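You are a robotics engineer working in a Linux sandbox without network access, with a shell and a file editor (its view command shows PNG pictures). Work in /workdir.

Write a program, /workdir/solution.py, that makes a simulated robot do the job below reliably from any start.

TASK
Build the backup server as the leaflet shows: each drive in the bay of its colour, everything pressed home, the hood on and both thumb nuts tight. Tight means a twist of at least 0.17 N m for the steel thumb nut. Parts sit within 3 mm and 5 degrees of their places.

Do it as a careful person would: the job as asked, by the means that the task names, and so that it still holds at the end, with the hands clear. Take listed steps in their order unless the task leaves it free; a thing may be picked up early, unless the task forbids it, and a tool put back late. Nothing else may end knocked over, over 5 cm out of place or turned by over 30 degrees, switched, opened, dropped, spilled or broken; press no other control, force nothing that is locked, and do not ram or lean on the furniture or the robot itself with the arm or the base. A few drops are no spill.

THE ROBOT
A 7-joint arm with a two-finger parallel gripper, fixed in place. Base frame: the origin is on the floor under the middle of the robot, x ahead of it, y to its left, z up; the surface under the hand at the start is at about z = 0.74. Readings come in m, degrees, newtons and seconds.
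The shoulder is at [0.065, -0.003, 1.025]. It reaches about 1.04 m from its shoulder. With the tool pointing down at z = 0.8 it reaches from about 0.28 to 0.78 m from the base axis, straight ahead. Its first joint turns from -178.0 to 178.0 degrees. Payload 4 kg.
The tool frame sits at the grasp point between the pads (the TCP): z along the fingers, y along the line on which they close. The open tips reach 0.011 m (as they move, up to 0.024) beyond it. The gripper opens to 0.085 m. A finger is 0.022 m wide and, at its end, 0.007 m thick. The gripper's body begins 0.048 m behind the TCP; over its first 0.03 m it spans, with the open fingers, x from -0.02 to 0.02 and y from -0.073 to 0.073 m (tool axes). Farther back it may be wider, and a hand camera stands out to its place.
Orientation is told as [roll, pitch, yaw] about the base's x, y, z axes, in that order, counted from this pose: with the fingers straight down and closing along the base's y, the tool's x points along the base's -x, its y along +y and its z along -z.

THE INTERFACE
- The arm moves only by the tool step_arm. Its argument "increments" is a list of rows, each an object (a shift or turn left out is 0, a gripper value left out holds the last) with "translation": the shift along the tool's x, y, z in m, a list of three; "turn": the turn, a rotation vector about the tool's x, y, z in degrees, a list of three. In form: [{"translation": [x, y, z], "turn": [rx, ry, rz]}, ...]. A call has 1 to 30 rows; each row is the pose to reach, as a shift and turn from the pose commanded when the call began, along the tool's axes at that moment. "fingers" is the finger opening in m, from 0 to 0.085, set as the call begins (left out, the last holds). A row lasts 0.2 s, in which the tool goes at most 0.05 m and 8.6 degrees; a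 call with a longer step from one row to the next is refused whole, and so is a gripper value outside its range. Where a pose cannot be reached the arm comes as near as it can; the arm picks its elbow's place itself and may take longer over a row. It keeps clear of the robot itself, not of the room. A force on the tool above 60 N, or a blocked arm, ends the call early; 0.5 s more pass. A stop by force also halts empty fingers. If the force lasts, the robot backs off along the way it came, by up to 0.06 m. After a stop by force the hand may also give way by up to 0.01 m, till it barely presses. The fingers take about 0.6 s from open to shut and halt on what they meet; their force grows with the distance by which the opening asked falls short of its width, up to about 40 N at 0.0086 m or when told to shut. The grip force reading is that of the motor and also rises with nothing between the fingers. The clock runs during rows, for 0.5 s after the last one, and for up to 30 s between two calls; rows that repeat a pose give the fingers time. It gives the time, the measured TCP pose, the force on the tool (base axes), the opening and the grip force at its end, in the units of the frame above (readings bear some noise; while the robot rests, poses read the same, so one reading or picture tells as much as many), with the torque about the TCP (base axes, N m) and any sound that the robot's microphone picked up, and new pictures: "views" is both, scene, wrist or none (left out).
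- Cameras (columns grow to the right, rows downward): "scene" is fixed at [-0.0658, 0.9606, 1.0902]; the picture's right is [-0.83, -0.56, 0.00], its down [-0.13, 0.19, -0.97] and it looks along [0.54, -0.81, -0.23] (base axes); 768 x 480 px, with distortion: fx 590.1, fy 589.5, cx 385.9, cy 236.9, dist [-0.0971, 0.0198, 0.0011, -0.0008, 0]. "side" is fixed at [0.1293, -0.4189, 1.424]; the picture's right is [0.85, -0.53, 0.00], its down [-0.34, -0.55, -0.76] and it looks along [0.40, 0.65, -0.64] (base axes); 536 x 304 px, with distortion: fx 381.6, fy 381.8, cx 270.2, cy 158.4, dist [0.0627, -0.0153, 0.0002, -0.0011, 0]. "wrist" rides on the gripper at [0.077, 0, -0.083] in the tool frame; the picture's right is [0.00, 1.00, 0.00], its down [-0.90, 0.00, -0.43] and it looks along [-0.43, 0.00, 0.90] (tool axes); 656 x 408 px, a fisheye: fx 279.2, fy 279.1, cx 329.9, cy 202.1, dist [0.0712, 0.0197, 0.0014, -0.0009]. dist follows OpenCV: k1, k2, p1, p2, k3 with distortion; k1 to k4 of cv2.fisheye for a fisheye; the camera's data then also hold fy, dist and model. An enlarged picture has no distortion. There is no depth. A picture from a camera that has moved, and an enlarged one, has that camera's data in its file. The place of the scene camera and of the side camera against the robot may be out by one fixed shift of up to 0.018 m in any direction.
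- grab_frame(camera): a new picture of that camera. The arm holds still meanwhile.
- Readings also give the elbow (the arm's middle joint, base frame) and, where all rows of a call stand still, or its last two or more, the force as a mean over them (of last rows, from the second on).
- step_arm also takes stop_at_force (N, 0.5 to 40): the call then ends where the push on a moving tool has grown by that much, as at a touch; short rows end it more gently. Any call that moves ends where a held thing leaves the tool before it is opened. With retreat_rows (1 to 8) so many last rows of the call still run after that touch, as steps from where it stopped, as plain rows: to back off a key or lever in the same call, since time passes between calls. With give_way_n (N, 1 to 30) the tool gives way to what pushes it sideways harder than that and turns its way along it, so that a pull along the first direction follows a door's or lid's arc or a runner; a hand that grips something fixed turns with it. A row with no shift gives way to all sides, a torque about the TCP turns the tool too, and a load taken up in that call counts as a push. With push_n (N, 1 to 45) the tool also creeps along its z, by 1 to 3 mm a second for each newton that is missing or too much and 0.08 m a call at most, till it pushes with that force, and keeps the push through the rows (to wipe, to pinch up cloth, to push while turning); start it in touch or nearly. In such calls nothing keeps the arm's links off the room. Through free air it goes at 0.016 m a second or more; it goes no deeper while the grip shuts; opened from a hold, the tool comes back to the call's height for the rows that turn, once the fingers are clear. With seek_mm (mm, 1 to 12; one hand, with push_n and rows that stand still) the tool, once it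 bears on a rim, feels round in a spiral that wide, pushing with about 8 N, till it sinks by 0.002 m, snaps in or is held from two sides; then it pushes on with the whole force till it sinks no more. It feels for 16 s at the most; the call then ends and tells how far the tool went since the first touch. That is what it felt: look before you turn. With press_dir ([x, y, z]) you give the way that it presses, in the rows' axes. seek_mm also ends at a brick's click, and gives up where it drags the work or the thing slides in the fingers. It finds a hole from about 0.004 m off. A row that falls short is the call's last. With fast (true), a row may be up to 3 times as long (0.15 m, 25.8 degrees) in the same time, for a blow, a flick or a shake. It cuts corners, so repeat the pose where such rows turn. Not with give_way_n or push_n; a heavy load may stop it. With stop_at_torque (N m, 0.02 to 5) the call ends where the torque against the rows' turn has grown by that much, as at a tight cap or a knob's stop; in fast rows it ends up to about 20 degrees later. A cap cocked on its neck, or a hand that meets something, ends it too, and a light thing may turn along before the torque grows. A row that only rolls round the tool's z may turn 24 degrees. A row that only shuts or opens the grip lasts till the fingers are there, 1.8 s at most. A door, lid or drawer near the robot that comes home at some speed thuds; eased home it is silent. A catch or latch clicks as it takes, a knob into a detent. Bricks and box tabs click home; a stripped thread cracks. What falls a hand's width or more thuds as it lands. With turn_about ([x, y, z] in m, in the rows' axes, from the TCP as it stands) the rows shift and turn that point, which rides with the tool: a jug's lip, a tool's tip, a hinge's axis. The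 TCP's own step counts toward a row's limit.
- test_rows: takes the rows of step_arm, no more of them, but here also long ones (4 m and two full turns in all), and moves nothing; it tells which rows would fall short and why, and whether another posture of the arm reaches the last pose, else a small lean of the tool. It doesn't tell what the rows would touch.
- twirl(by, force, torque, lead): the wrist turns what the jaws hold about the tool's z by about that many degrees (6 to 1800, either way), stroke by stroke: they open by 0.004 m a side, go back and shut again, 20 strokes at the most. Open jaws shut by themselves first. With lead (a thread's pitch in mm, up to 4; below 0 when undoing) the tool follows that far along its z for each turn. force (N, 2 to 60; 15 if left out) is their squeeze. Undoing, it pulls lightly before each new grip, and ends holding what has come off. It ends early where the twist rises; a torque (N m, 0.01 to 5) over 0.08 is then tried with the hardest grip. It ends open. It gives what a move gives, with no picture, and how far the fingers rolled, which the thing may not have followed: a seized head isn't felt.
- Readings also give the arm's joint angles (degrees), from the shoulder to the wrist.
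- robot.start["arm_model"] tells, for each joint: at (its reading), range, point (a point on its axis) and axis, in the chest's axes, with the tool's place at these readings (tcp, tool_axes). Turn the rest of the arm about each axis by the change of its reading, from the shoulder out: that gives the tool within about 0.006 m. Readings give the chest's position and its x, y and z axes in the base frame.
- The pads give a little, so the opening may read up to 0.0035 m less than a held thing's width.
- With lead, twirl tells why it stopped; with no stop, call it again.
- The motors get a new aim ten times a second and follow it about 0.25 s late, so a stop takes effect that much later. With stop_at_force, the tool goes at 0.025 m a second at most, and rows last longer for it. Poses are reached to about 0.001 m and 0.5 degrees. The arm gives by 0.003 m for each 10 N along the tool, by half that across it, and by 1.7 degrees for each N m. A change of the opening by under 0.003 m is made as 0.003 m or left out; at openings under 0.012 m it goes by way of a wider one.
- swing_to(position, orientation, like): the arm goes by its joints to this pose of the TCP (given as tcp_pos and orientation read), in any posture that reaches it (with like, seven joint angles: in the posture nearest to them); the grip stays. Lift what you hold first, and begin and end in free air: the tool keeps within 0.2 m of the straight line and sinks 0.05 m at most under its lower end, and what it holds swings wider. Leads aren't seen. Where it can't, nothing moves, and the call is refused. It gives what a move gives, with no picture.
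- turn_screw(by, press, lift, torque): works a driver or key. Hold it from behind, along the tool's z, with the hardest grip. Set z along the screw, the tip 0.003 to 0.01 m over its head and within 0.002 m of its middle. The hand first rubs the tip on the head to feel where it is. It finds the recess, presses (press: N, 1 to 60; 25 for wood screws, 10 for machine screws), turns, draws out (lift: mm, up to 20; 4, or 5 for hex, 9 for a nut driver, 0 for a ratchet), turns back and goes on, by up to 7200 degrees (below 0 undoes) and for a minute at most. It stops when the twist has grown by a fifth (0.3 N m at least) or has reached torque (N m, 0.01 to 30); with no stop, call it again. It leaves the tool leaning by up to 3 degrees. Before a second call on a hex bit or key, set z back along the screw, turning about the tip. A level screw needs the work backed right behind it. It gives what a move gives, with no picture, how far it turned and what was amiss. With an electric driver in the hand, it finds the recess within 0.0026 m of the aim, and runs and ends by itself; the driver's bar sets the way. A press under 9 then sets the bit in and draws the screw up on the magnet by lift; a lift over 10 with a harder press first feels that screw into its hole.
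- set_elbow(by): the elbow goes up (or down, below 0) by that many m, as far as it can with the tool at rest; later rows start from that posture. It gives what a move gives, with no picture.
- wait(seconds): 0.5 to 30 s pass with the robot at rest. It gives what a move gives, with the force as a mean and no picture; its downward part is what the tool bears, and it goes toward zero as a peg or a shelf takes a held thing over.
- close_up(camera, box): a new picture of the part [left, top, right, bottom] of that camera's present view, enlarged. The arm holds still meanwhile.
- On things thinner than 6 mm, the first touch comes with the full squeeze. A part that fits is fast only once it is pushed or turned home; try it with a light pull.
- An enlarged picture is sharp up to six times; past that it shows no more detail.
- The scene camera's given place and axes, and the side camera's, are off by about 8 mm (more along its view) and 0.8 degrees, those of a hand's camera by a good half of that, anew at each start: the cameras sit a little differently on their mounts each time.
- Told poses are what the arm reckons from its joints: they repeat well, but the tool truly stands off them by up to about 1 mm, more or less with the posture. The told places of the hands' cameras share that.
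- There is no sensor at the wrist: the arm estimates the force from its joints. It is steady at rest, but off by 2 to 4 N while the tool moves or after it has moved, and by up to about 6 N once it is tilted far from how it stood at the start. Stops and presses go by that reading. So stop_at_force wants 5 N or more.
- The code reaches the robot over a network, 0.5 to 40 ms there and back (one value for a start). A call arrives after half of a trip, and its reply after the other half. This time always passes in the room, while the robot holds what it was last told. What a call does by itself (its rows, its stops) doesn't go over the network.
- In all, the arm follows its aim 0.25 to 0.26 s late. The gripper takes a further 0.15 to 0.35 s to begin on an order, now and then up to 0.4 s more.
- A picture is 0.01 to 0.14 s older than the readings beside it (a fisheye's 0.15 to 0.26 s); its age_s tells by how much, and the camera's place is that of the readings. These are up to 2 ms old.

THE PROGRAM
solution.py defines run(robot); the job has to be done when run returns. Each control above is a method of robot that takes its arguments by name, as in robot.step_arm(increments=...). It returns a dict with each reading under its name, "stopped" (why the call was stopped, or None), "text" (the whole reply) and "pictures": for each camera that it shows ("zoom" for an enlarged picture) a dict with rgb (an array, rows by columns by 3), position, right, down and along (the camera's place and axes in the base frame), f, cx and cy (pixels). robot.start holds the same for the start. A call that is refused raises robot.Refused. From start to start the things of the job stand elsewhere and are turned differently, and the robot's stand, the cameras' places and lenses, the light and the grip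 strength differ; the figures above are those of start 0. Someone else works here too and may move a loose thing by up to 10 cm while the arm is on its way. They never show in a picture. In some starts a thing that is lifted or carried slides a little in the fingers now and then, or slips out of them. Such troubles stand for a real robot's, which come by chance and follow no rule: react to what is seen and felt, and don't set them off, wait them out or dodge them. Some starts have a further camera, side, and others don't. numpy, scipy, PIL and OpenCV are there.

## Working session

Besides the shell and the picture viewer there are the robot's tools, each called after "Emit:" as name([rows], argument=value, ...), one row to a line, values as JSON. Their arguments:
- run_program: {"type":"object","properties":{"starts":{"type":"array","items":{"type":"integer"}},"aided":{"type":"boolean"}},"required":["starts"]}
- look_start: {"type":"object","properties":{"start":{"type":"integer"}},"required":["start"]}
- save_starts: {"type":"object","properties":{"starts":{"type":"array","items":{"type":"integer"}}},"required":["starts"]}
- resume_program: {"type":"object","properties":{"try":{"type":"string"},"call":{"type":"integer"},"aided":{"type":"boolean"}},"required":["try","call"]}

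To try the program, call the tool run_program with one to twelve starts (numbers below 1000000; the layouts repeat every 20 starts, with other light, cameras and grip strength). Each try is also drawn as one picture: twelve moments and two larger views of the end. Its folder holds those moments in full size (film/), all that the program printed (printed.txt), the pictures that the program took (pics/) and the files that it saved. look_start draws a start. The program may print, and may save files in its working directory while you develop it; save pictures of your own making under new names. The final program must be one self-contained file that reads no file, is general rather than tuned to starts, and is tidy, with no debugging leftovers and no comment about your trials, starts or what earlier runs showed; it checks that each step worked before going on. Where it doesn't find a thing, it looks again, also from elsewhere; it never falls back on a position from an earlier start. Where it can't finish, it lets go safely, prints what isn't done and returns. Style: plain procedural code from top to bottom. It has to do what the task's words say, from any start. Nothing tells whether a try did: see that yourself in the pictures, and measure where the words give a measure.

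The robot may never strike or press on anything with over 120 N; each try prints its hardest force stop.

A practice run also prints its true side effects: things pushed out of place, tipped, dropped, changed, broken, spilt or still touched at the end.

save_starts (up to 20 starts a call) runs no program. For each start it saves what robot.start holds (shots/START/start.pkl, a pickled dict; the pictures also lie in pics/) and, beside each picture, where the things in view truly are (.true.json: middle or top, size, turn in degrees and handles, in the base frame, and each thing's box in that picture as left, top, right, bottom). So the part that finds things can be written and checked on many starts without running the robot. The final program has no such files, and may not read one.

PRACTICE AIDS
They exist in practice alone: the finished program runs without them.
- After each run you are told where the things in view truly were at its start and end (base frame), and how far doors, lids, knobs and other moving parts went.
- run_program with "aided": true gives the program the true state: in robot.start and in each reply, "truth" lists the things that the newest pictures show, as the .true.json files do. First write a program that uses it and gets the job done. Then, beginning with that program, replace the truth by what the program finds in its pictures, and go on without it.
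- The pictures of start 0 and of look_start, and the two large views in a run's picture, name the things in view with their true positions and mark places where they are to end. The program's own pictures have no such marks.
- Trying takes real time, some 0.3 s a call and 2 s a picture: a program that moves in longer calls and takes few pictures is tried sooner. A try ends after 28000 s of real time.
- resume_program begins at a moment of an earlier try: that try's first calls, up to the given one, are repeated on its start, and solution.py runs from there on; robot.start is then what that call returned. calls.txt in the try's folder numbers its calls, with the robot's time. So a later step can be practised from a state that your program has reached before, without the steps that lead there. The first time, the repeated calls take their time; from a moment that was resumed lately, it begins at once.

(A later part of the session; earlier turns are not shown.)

View /workdir/v/s.png

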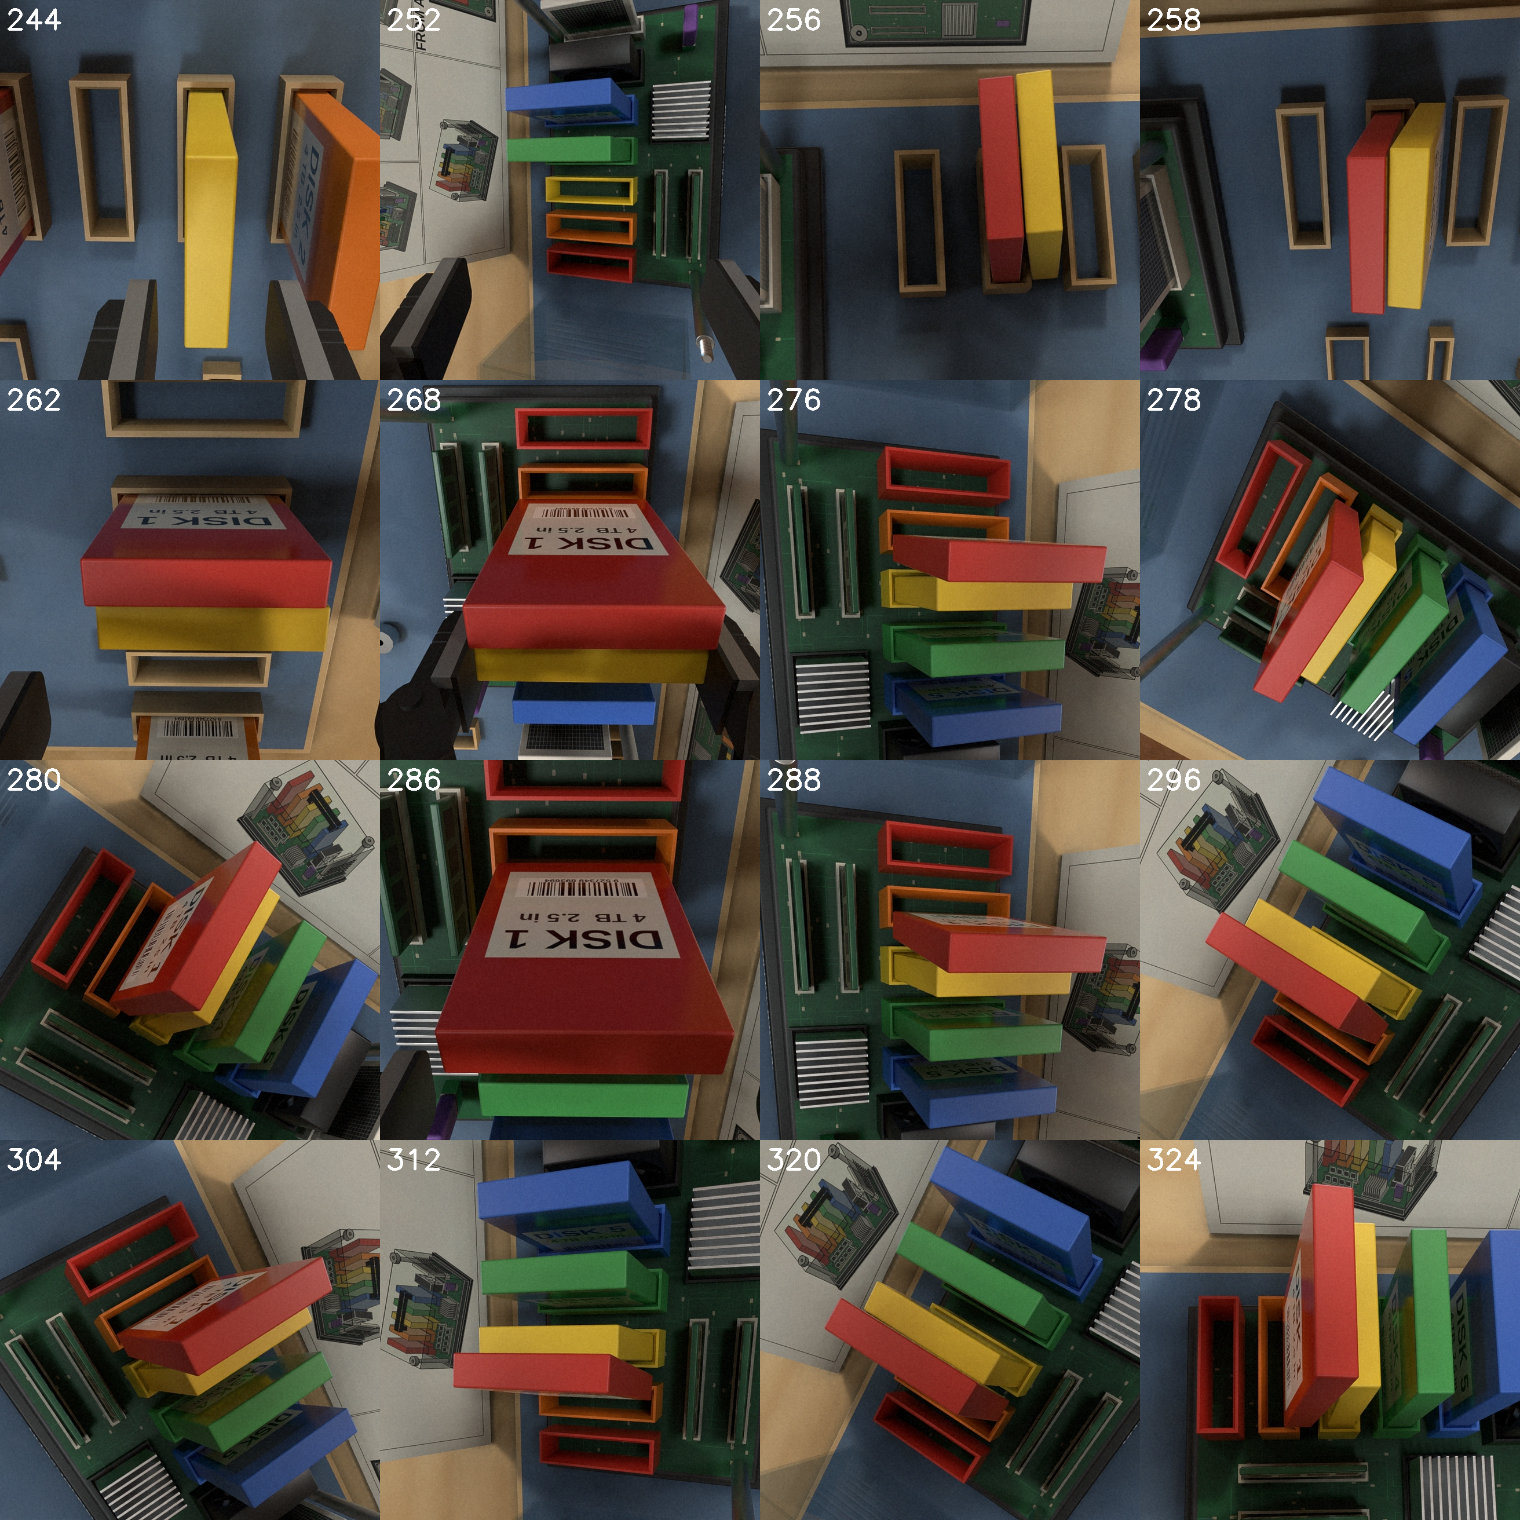

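```bash
cd /workdir && wc -l src/*.py && cat build.sh final.sh && ls runs | tail -30
```

```text
  276 src/a_kit.py
  185 src/b_move.py
   71 src/c_look.py
  330 src/d_fit.py
  300 src/e_parts.py
   90 src/f_find.py
  154 src/g_plan.py
  271 src/h_job.py
   11 src/x_survey.py
   91 src/y_shim.py
 1779 total
#!/bin/sh
cd /workdir; cat src/[a-m]_*.py $1 src/y_shim.py > solution.py
#!/bin/sh
cd /workdir && cat src/[a-m]_*.py > solution.py
024_start68
024_start69
024_start71
024_start72
024_start73
024_start74
024_start76
025_start81
025_start83
025_start86
025_start87
025_start89
025_start97
025_start98
025_start99
026_start89
027_start100
027_start102
027_start104
027_start105
027_start108
027_start109
027_start111
027_start113
027_start114
027_start115
028_start100
028_start105
028_start109
028_start111
```

```bash
cd /workdir && cat src/a_kit.py src/b_move.py
```

```text
"""Builds the backup server in the order of its leaflet.

The hand camera is calibrated on the server base and every part is found by matching its
model to the pictures. Each part is then gripped, pressed or screwed home and checked in
its seat; one that has moved or fallen is looked for again.

Lengths are in metres unless a table says mm, angles in degrees; poses are 4 x 4 matrices.
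"""
import itertools

import cv2
import numpy as np
from scipy.optimize import least_squares
from scipy.spatial.transform import Rotation

MM = 0.001
UP = np.array([0.0, 0.0, 1.0])
TOOL_DOWN = np.diag([-1.0, 1.0, -1.0])
TABLE_Z = 0.74
OVER_ALL = TABLE_Z + 0.17  # higher than any part of the kit
SURE, DOUBTFUL = 0.72, 0.55  # how well a model has to fit the pictures
PITCH, TWIST = 1 * MM, 0.25  # of the studs' thread, and in N m for the thumb nuts

# The server in mm, from the middle of its foot: x along the bays, y across them, z up.
# Slots: middle x, y, outer length x, y, height of the rim, wall.
SLOTS = {
    'near memory': (-58, 52, 11.2, 75.2, 38, 2),
    'far memory': (-31, 52, 11.2, 75.2, 38, 2),
    'boot stick': (-50, -90, 9.6, 17.2, 42, 1.7),
    'heat sink': (-45, -30, 47.2, 47.2, 35.5, 2),
    'fan': (18, -70, 67.2, 27.2, 48, 2),
    'filter': (18, -101, 67.2, 13.2, 48, 2),
    'blue drive': (28, -34, 77.2, 22.2, 58, 2),
    'green drive': (28, -1, 77.2, 22.2, 58, 2),
    'yellow drive': (28, 32, 77.2, 22.2, 58, 2),
    'orange drive': (28, 65, 77.2, 22.2, 58, 2),
    'red drive': (28, 98, 77.2, 22.2, 58, 2),
}
STUDS = {'near nut': (-60, 105), 'far nut': (60, -105)}
FLOOR, STUD_TOP, HOOD_TOP, HOOD_SEAT, NUT_SEAT = 30.0, 150.0, 140.0, 161.5, 148.0
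BOARD_SIZE = (330.0, 830.0, 8.0)

# Parts in mm, as they stand in the server. The hood is reckoned from the bar of its handle.
# size: of what is gripped; blunt: how much smaller its rounded edges make it look;
# depth: how far the fingertips go below its top; holder: size of the wooden holder that
# it may stand in; latch: it snaps when pressed home; bare: a height at which its broad
# faces show plain paint, while as far below the middle they bear a label or contacts.
KINDS = {
    'memory': dict(size=(4, 68, 30), blunt=0.6, depth=14, holder=(14, 79, 8), latch=True, bare=13),
    'stick': dict(size=(9, 18, 44), blunt=0.6, depth=17, holder=(18, 27, 12), latch=True),
    'sink': dict(size=(40, 40, 32), depth=19, latch=True),
    'fan': dict(size=(60, 20, 60), blunt=0.4, depth=24, holder=(70, 30, 10)),
    'filter': dict(size=(60, 6, 75), depth=20, holder=(70, 16, 15)),
    'drive': dict(size=(70, 15, 100), blunt=0.3, depth=25, holder=(80, 25, 18), latch=True, bare=35),
    'hood': dict(size=(16, 100, 13), blunt=1.5, depth=19),
    'nut': dict(size=(24, 24, 15), depth=10),
    'fan holder': dict(size=(70, 30, 10)),
}
HOOD_LEGS = [((0, y, -15.5), (12, 12, 18)) for y in (-42, 42)]
HOOD_BODY = ((0, 0, -84.5), (154, 244, 126))

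PAINTS = {'red': (130, 30, 30), 'orange': (150, 75, 25), 'yellow': (150, 120, 30), 'green': (40, 100, 50),
          'blue': (35, 60, 130), 'white': (140, 140, 140)}

# Colours against the board's: logarithms of red / green, blue / green and brightness.
SHADES = [('board', -0.03, 0.05, 0.2), ('board', -0.03, 0.03, -0.5), ('wood', 0.33, -0.45, 0.5), ('wood', 0.36, -0.47, -0.3),
          ('black', 0.17, -0.14, -0.65), ('black', 0.12, -0.1, -1.4), ('steel', 0.18, -0.17, 0.5), ('steel', 0.17, -0.15, 1.2),
          ('dark green', -0.25, -0.35, -0.3), ('green', -0.5, -0.72, 0.0), ('red', 1.23, -0.26, -0.1),
          ('orange', 0.77, -0.93, 0.1), ('yellow', 0.34, -1.2, 0.3), ('blue', -0.23, 0.42, 0.0), ('purple', 0.53, 0.45, 0.0),
          ('other', -0.8, -0.15, -0.2), ('other', 0.7, -0.5, -0.2)]

# The leaflet's steps: name, kind, colour.
STEPS = [
    ('far memory', 'memory', 'dark green'), ('near memory', 'memory', 'dark green'),
    ('boot stick', 'stick', 'purple'), ('heat sink', 'sink', 'steel'),
    ('fan', 'fan', 'black'), ('filter', 'filter', 'steel'),
    ('blue drive', 'drive', 'blue'), ('green drive', 'drive', 'green'),
    ('yellow drive', 'drive', 'yellow'), ('orange drive', 'drive', 'orange'),
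    ('red drive', 'drive', 'red'), ('hood', 'hood', 'black'),
    ('near nut', 'nut', 'steel'), ('far nut', 'nut', 'steel'),
]

# What the program knows: the last reading, the camera's mount, the base, the board, the parts.
world = {}


# ---------------------------------------------------------------- poses and boxes

def turn(vector):
    """Rotation matrix of a rotation vector in degrees."""
    return Rotation.from_rotvec(np.asarray(vector, float), degrees=True).as_matrix()


def turn_vector(matrix):
    return Rotation.from_matrix(matrix).as_rotvec(degrees=True)


def pose(place=(0, 0, 0), axes=np.eye(3)):
    result = np.eye(4)
    result[:3, :3], result[:3, 3] = axes, place
    return result


def inverse(frame):
    return pose(-frame[:3, :3].T @ frame[:3, 3], frame[:3, :3].T)


def shifted(frame, shift):
    return pose(frame[:3, 3] + shift, frame[:3, :3])


def nudged(frame, change):
    """The frame shifted by change[:3] and turned by change[3:] degrees, along its own axes."""
    return frame @ pose(change[:3], turn(change[3:]))


def carry(frame, points):
    return np.asarray(points) @ frame[:3, :3].T + frame[:3, 3]


def unit(vector):
    return vector / (np.linalg.norm(vector, axis=-1, keepdims=True) + 1e-12)


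def angle(a, b):
    return np.degrees(np.arccos(np.clip(np.sum(unit(a) * unit(b), axis=-1), -1, 1)))


def apart(a, b):
    """Distance and angle between two poses."""
    return np.linalg.norm(a[:3, 3] - b[:3, 3]), np.linalg.norm(turn_vector(a[:3, :3].T @ b[:3, :3]))


def tilt_and_yaw(axes):
    """Splits a rotation into a turn about the vertical and a tilt that follows it."""
    tilt = unit(np.cross(UP, axes[:, 2]) + [1e-9, 0, 0]) * angle(UP, axes[:, 2])
    level = turn(-tilt) @ axes
    return tilt, np.degrees(np.arctan2(level[1, 0], level[0, 0]))


def levelled(frame):
    return pose(frame[:3, 3], turn(UP * tilt_and_yaw(frame[:3, :3])[1]))


def boxes(frame, shapes):
    """Boxes as (pose, half sizes) from (middle, size) in mm."""
    return [(frame @ pose(np.multiply(middle, MM)), np.multiply(size, MM / 2)) for middle, size in shapes]


def stack(solids):
    return np.array([frame for frame, _ in solids]), np.array([half for _, half in solids])


def clearance(movers, fixed, sweep=np.zeros(3)):
    """Least gap between two sets of boxes while the first is swept along a line; below 0 they meet."""
    (frames_a, half_a), (frames_b, half_b) = stack(movers), stack(fixed)
    offset = frames_b[None, :, :3, 3] - frames_a[:, None, :3, 3] - sweep / 2
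    spans_a = np.abs(frames_a[:, :3, :3] * half_a[:, None]).sum(2) + np.abs(sweep) / 2
    spans_b = np.abs(frames_b[:, :3, :3] * half_b[:, None]).sum(2)
    i, j = np.nonzero((np.abs(offset) - spans_a[:, None] - spans_b[None]).max(2) < 0.04)
    if len(i) == 0:
        return 0.04
    a, b = frames_a[i, :3, :3].transpose(0, 2, 1), frames_b[j, :3, :3].transpose(0, 2, 1)
    crossed = np.cross(a[:, :, None], b[:, None]).reshape(-1, 9, 3)
    axes = np.concatenate([a, b, crossed, np.cross(a, sweep), np.cross(b, sweep)], axis=1)
    usable = np.linalg.norm(axes, axis=2) > 1e-5
    axes = unit(axes)
    gaps = (np.abs(axes @ offset[i, j, :, None]) - np.abs(axes @ a.transpose(0, 2, 1)) @ half_a[i, :, None]
            - np.abs(axes @ b.transpose(0, 2, 1)) @ half_b[j, :, None])[..., 0] - np.abs(axes @ sweep) / 2
    return min(np.where(usable, gaps, -1).max(1).min(), 0.04)


def hidden(eye, points, solids):
    """Which points are covered by a box, seen from the eye."""
    if not solids:
        return np.zeros(len(points), bool)
    frames, half = stack(solids)
    start = np.einsum('bj,bjk->bk', eye - frames[:, :3, 3], frames[:, :3, :3])[:, None]
    ray = (points - eye) @ frames[:, :3, :3] + 1e-12
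    near, far = (-half[:, None] - start) / ray, (half[:, None] - start) / ray
    enter, leave = np.minimum(near, far).max(2), np.maximum(near, far).min(2)
    return ((enter < leave) & (enter > 0) & (enter < 0.99)).any(0)


# ---------------------------------------------------------------- models of the hand and the kit

def tip_reach(opening):
    """How far the fingertips stand beyond the TCP."""
    return np.sqrt(0.0575 ** 2 - (opening / 2 - 0.0055) ** 2) - 0.033


def hand_boxes(tool, opening):
    """Four boxes for the fingers, then their links, the body and the cameras."""
    gap, tip = opening / 2 / MM, tip_reach(opening) / MM
    widest = 62 + 0.3 * gap
    spans = [(-11, 11, side * gap, side * (gap + thick), tip - back, tip - front)
             for side in (-1, 1) for thick, back, front in ((7, 5, 0), (13.5, 38, 5))]
    spans += [(-14, 14, -gap - 33, gap + 33, tip - 58, tip - 38),
              (-20, 20, -min(gap + 48, widest), min(gap + 48, widest), tip - 75, tip - 58),
              (-20, 20, -widest, widest, -100, tip - 75), (-38, 38, -38, 38, -330, -100),
              (-54, -20, -17, 17, -120, -82), (55, 97, -20, 20, -120, -84), (32, 77, -42, 42, -162, -120)]
    spans = np.reshape(spans, (-1, 3, 2))
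    return boxes(tool, zip(spans.mean(2), np.ptp(spans, axis=2)))


def size_of(kind):
    return np.multiply(KINDS[kind]['size'], MM)


def part_boxes(kind, frame):
    shapes = [((0, 0, 0), KINDS[kind]['size'])]
    return boxes(frame, shapes + (HOOD_LEGS + [HOOD_BODY] if kind == 'hood' else []))


def lowest_point(solids):
    return min(frame[2, 3] - np.abs(frame[2, :3]) @ half for frame, half in solids)


def standing_height(kind):
    """Height of a part's origin over what it stands on."""
    return -lowest_point(part_boxes(kind, np.eye(4)))


def seat_of(name):
    """Where a part belongs, given where the base now stands."""
    if name == 'hood':
        place = (0, 0, HOOD_SEAT)
    elif name in STUDS:
        place = (*STUDS[name], NUT_SEAT)
    else:
        place = (*SLOTS[name][:2], FLOOR + KINDS[world['parts'][name]['kind']]['size'][2] / 2)
    return world['base'] @ pose(np.multiply(place, MM))


def base_boxes():
    shapes = [((0, 0, 10), (162, 252, 20)), ((0, 0, 25), (148, 238, 10))]
    shapes += [((x, y, (FLOOR + top) / 2), (lx, ly, top - FLOOR)) for x, y, lx, ly, top, _ in SLOTS.values()]
    shapes += [((x, y, (FLOOR + STUD_TOP) / 2), (10, 10, STUD_TOP - FLOOR)) for x, y in STUDS.values()]
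    return boxes(world['base'], shapes)


def loose_boxes(without=(), opaque=False):
    """Boxes of the parts whose places are known."""
    solids = []
    for name, part in world['parts'].items():
        if part['pose'] is not None and name not in without:
            shapes = part_boxes(part['kind'], part['pose'])
            solids += shapes[:3] if opaque else shapes
    return solids


def holder_boxes():
    solids = []
    for kind, frame in world['stands']:
        size = KINDS[kind]['holder']
        solids += boxes(shifted(frame, -UP * standing_height(kind)), [((0, 0, size[2] / 2), size)])
    return solids


def leaflet_boxes():
    return boxes(world['board'] @ pose((0.175, 0, -0.008), turn([0, -55, 0])), [((170, 0, -20), (340, 420, 40))])


def airspace():
    """A box that reaches over everything on the table."""
    return [(pose((0.6, 0, TABLE_Z)), np.array([1.0, 1.2, OVER_ALL - TABLE_Z]))]


def obstacles(without=()):
    """Everything that the hand has to keep off, including the leaflet and whatever lies beyond the board's ends."""
    if world['base'] is None:
        return [(shifted(frame, UP * 0.09), half) for frame, half in airspace()]
    board = world['board']
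    ground = boxes(board, [((0, 0, -1.5 - BOARD_SIZE[2] / 2), BOARD_SIZE), ((0, 0, -29.5), (2000, 2400, 40)),
                           ((150, 660, 30), (400, 400, 80)), ((150, -660, 30), (400, 400, 80))])
    return ground + leaflet_boxes() + base_boxes() + holder_boxes() + loose_boxes(without)


# ---------------------------------------------------------------- moving the arm

def take_reading(reply):
    world['reading'] = reply
    world['snapped'] |= any('heard' in line and 'snap' in line for line in reply['text'].splitlines())
    axes = Rotation.from_euler('xyz', reply['orientation'], degrees=True).as_matrix() @ TOOL_DOWN
    world['tool'] = pose(reply['tcp_pos'], axes)
    return reply


def tool_axes(yaw, tilt=np.zeros(3)):
    return turn(tilt) @ turn(UP * yaw) @ TOOL_DOWN


def wrist_of(tool):
    """The wrist's place, from the shoulder."""
    return tool[:3, 3] - world['links'][2] * tool[:3, 2] - world['shoulder']


def joints_for(tool, slack=0):
    """Joint angles that put the tool there with the elbow up, or None if a joint would near its limit."""
    upper, fore, _ = world['links']
    wrist = wrist_of(tool)
    span = np.linalg.norm(wrist)
    if not 0.27 < span <= world['reach'] + 1e-6 or np.hypot(*wrist[:2]) < 0.14:
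        return None
    hinge = unit(np.cross(UP, wrist))
    lift = np.degrees(np.arccos((upper ** 2 + span ** 2 - fore ** 2) / (2 * upper * span)))
    upper_arm = turn(-hinge * lift) @ wrist / span
    forearm = unit(wrist - upper * upper_arm)
    bend = unit(np.cross(forearm, tool[:3, 2]))
    joints = np.array([
        np.degrees(np.arctan2(wrist[1], wrist[0])), angle(UP, upper_arm), 0, angle(upper_arm, forearm),
        np.degrees(np.arctan2(np.cross(bend, hinge) @ forearm, bend @ hinge)), angle(forearm, tool[:3, 2]),
        np.degrees(np.arctan2(np.cross(bend, tool[:3, 1]) @ tool[:3, 2], -bend @ tool[:3, 1]))])
    beyond = max(abs(joints[4]) - 110, 18 - joints[5], joints[5] - 110, abs(joints[6]) - 165)
    return joints if beyond < slack else None


def within_reach(tool):
    """The pose, drawn in level toward the shoulder if it lies too far out."""
    wrist = wrist_of(tool)
    out = np.hypot(*wrist[:2])
    room = np.sqrt(max(world['reach'] ** 2 - wrist[2] ** 2, 0.01))
    return shifted(tool, -np.append(wrist[:2], 0) * max(0, 1 - room / out))


def follow(path, hold=1, **options):
    """Runs through the poses, one to a row, and stays at the last one for some more rows."""
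    if 'fingers' in options:
        world['opening'] = options['fingers']
    path = list(path) + [path[-1]] * hold
    origin = world['tool']
    for first in range(0, len(path), 30):
        steps = [inverse(origin) @ frame for frame in path[first:first + 30]]
        rows = [{'translation': step[:3, 3].tolist(), 'turn': turn_vector(step[:3, :3]).tolist()} for step in steps]
        try:
            reply = take_reading(world['robot'].step_arm(increments=rows, **options))
        except world['robot'].Refused:
            return 'refused'
        origin = path[first + len(rows) - 1]
        if reply['stopped'] or 'short by' in reply['text']:
            return reply['stopped'] or 'out of reach'
    return None


def between(start, end, stride=0.04, lead=pose(axes=TOOL_DOWN), laps=0):
    """Poses from start to end; the frame `lead`, which rides with the tool, goes straight and tilts least."""
    a, b = start @ lead, end @ lead
    (tilt_a, yaw_a), (tilt_b, yaw_b) = tilt_and_yaw(a[:3, :3]), tilt_and_yaw(b[:3, :3])
    swing = (yaw_b - yaw_a + 180) % 360 - 180
    swing -= 360 * laps * np.sign(swing)
    rotation = abs(swing) + np.linalg.norm(tilt_b - tilt_a)
    length = np.linalg.norm(b[:3, 3] - a[:3, 3]) + np.radians(rotation) * np.linalg.norm(lead[:3, 3])
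    count = int(max(length / stride, rotation / 8)) + 1
    return [pose(a[:3, 3] + (b[:3, 3] - a[:3, 3]) * t, turn(tilt_a + (tilt_b - tilt_a) * t) @ turn(UP * (yaw_a + swing * t)))
            @ inverse(lead) for t in np.arange(1, count + 1) / count]


def slide(goal, stride=0.02, hold=1, **options):
    """A straight move; returns why it stopped early, or None."""
    return follow(between(world['tool'], goal, stride), hold, **options)


def set_fingers(opening):
    return follow([world['tool']], hold=1, fingers=float(np.clip(opening, 0, 0.085)))


def moving_boxes(tool, load=None, slid=True):
    """The hand and its load, both where it was gripped and where it may have slid down to.

    A load is (the part's name, its pose in the tool's frame, its width)."""
    if load is None:
        return hand_boxes(tool, max(world['opening'], world['reading']['grip_width']))
    name, held, width = load
    kind = world['parts'][name]['kind']
    lower = part_boxes(kind, shifted(tool @ held, -UP * 0.8 * KINDS[kind]['depth'] * MM))
    return hand_boxes(tool, width) + part_boxes(kind, tool @ held) + lower * slid


def route(start, goal, load=None):
    """A path up and across, and one down, that are in reach and keep off everything known; or None."""
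    fixed = obstacles(without=load[:1] if load else ())
    lead = load[1] if load and load[0] == 'hood' else pose(axes=TOOL_DOWN)
    heights = [lowest_point(moving_boxes(frame, load, slid=False)) for frame in (start, goal)]
    ends = [clearance(moving_boxes(frame, load), fixed) for frame in (start, goal)]
    place = (start @ lead)[:3, 3] * [1, 1, 0]
    draws = (0.08, 0) if load and load[0] == 'hood' and np.linalg.norm(place) > 0.82 else (0,)
    choices = itertools.product((0.015, 0.006), np.arange(0, 0.14, 0.02), (0, 0.12, -0.12), (0, 1), draws)
    for margin, higher, inward, laps, draw in choices:
        level = max(*heights, OVER_ALL + MM) + higher
        over = [shifted(frame, UP * (level - height if higher or height < OVER_ALL else 0))
                for frame, height in zip((start, goal), heights)]
        over[0] = shifted(over[0], -unit(place) * draw)
        across = between(*over, lead=lead, laps=laps)
        outward = unit((over[0][:3, 3] + over[1][:3, 3]) * [1, 1, 0])
        bow = np.sin(np.linspace(0, np.pi, len(across) + 1)[1:]) * inward
        across = [shifted(frame, -outward * amount) for frame, amount in zip(across, bow)]
        if min(lowest_point(moving_boxes(frame, load, slid=False)) for frame in across) < OVER_ALL:
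            continue
        legs = [(between(start, over[0]), min(ends[0] - MM, margin)), (across, margin),
                (between(over[1], goal), min(ends[1] - MM, margin))]
        path = [(within_reach(frame), need) for frames, need in legs for frame in frames]
        if path_is_free(start, path, load, fixed):
            frames, split = [frame for frame, _ in path], len(legs[0][0]) + len(across)
            return frames[:split], frames[split:]
    return None


def path_is_free(start, path, load, fixed):
    last, roll = start, None
    for frame, _ in path:
        joints = joints_for(frame, slack=6)
        if joints is None or apart(last, frame)[0] > 0.049 or roll is not None and abs(joints[6] - roll) > 60:
            return False
        last, roll = frame, joints[6]
    before = [start] + [frame for frame, _ in path]
    return all(clearance(moving_boxes(frame, load), fixed, last[:3, 3] - frame[:3, 3]) >= need
               for last, (frame, need) in zip(before, path))


def travel(goal, load=None, **options):
    """Moves to the goal, feeling its way once it is down among the things, and all the way with the heavy hood.

    Returns why it did not get there, or None."""
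    legs = route(world['tool'], goal, load)
    if legs is None:
        return 'no way there'
    if load and load[0] == 'hood':
        return follow(legs[0] + legs[1], stop_at_force=15)
    low = [frame for frame in legs[1] if lowest_point(moving_boxes(frame, load)) < OVER_ALL]
    stop = follow(legs[0] + legs[1][:len(legs[1]) - len(low)], hold=1 if low else 2, **options)
    return stop or (follow(low, stop_at_force=12) if low else None)


def way_out(tool):
    """The steepest way up that leads along the pads."""
    return unit(UP - tool[:3, 1] * tool[2, 1])


def rise(height, way=UP, **options):
    """Goes straight up, as far as the arm reaches."""
    path = between(world['tool'], shifted(world['tool'], way * height), 0.015)
    return follow([within_reach(frame) for frame in path], **options)


def press(force, rows=10, **options):
    """Pushes straight down."""
    down = world['tool'][:3, :3].T @ -UP
    return follow([world['tool']] * rows, hold=0, push_n=force, press_dir=down.tolist(), **options)


def go_home():
    """Goes to free air over the table and there, by the joints, to the posture with the elbow up."""
    home = pose((0.45, 0.15, 1.15), tool_axes(190))
    if world['base'] is None or travel(home):
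        rise(max(home[2, 3] - world['tool'][2, 3], 0))
    angles = Rotation.from_matrix(home[:3, :3] @ TOOL_DOWN).as_euler('xyz', degrees=True)
    try:
        take_reading(world['robot'].swing_to(position=home[:3, 3].tolist(), orientation=angles.tolist(),
                                             like=joints_for(home).tolist()))
    except world['robot'].Refused:
        travel(home)
```

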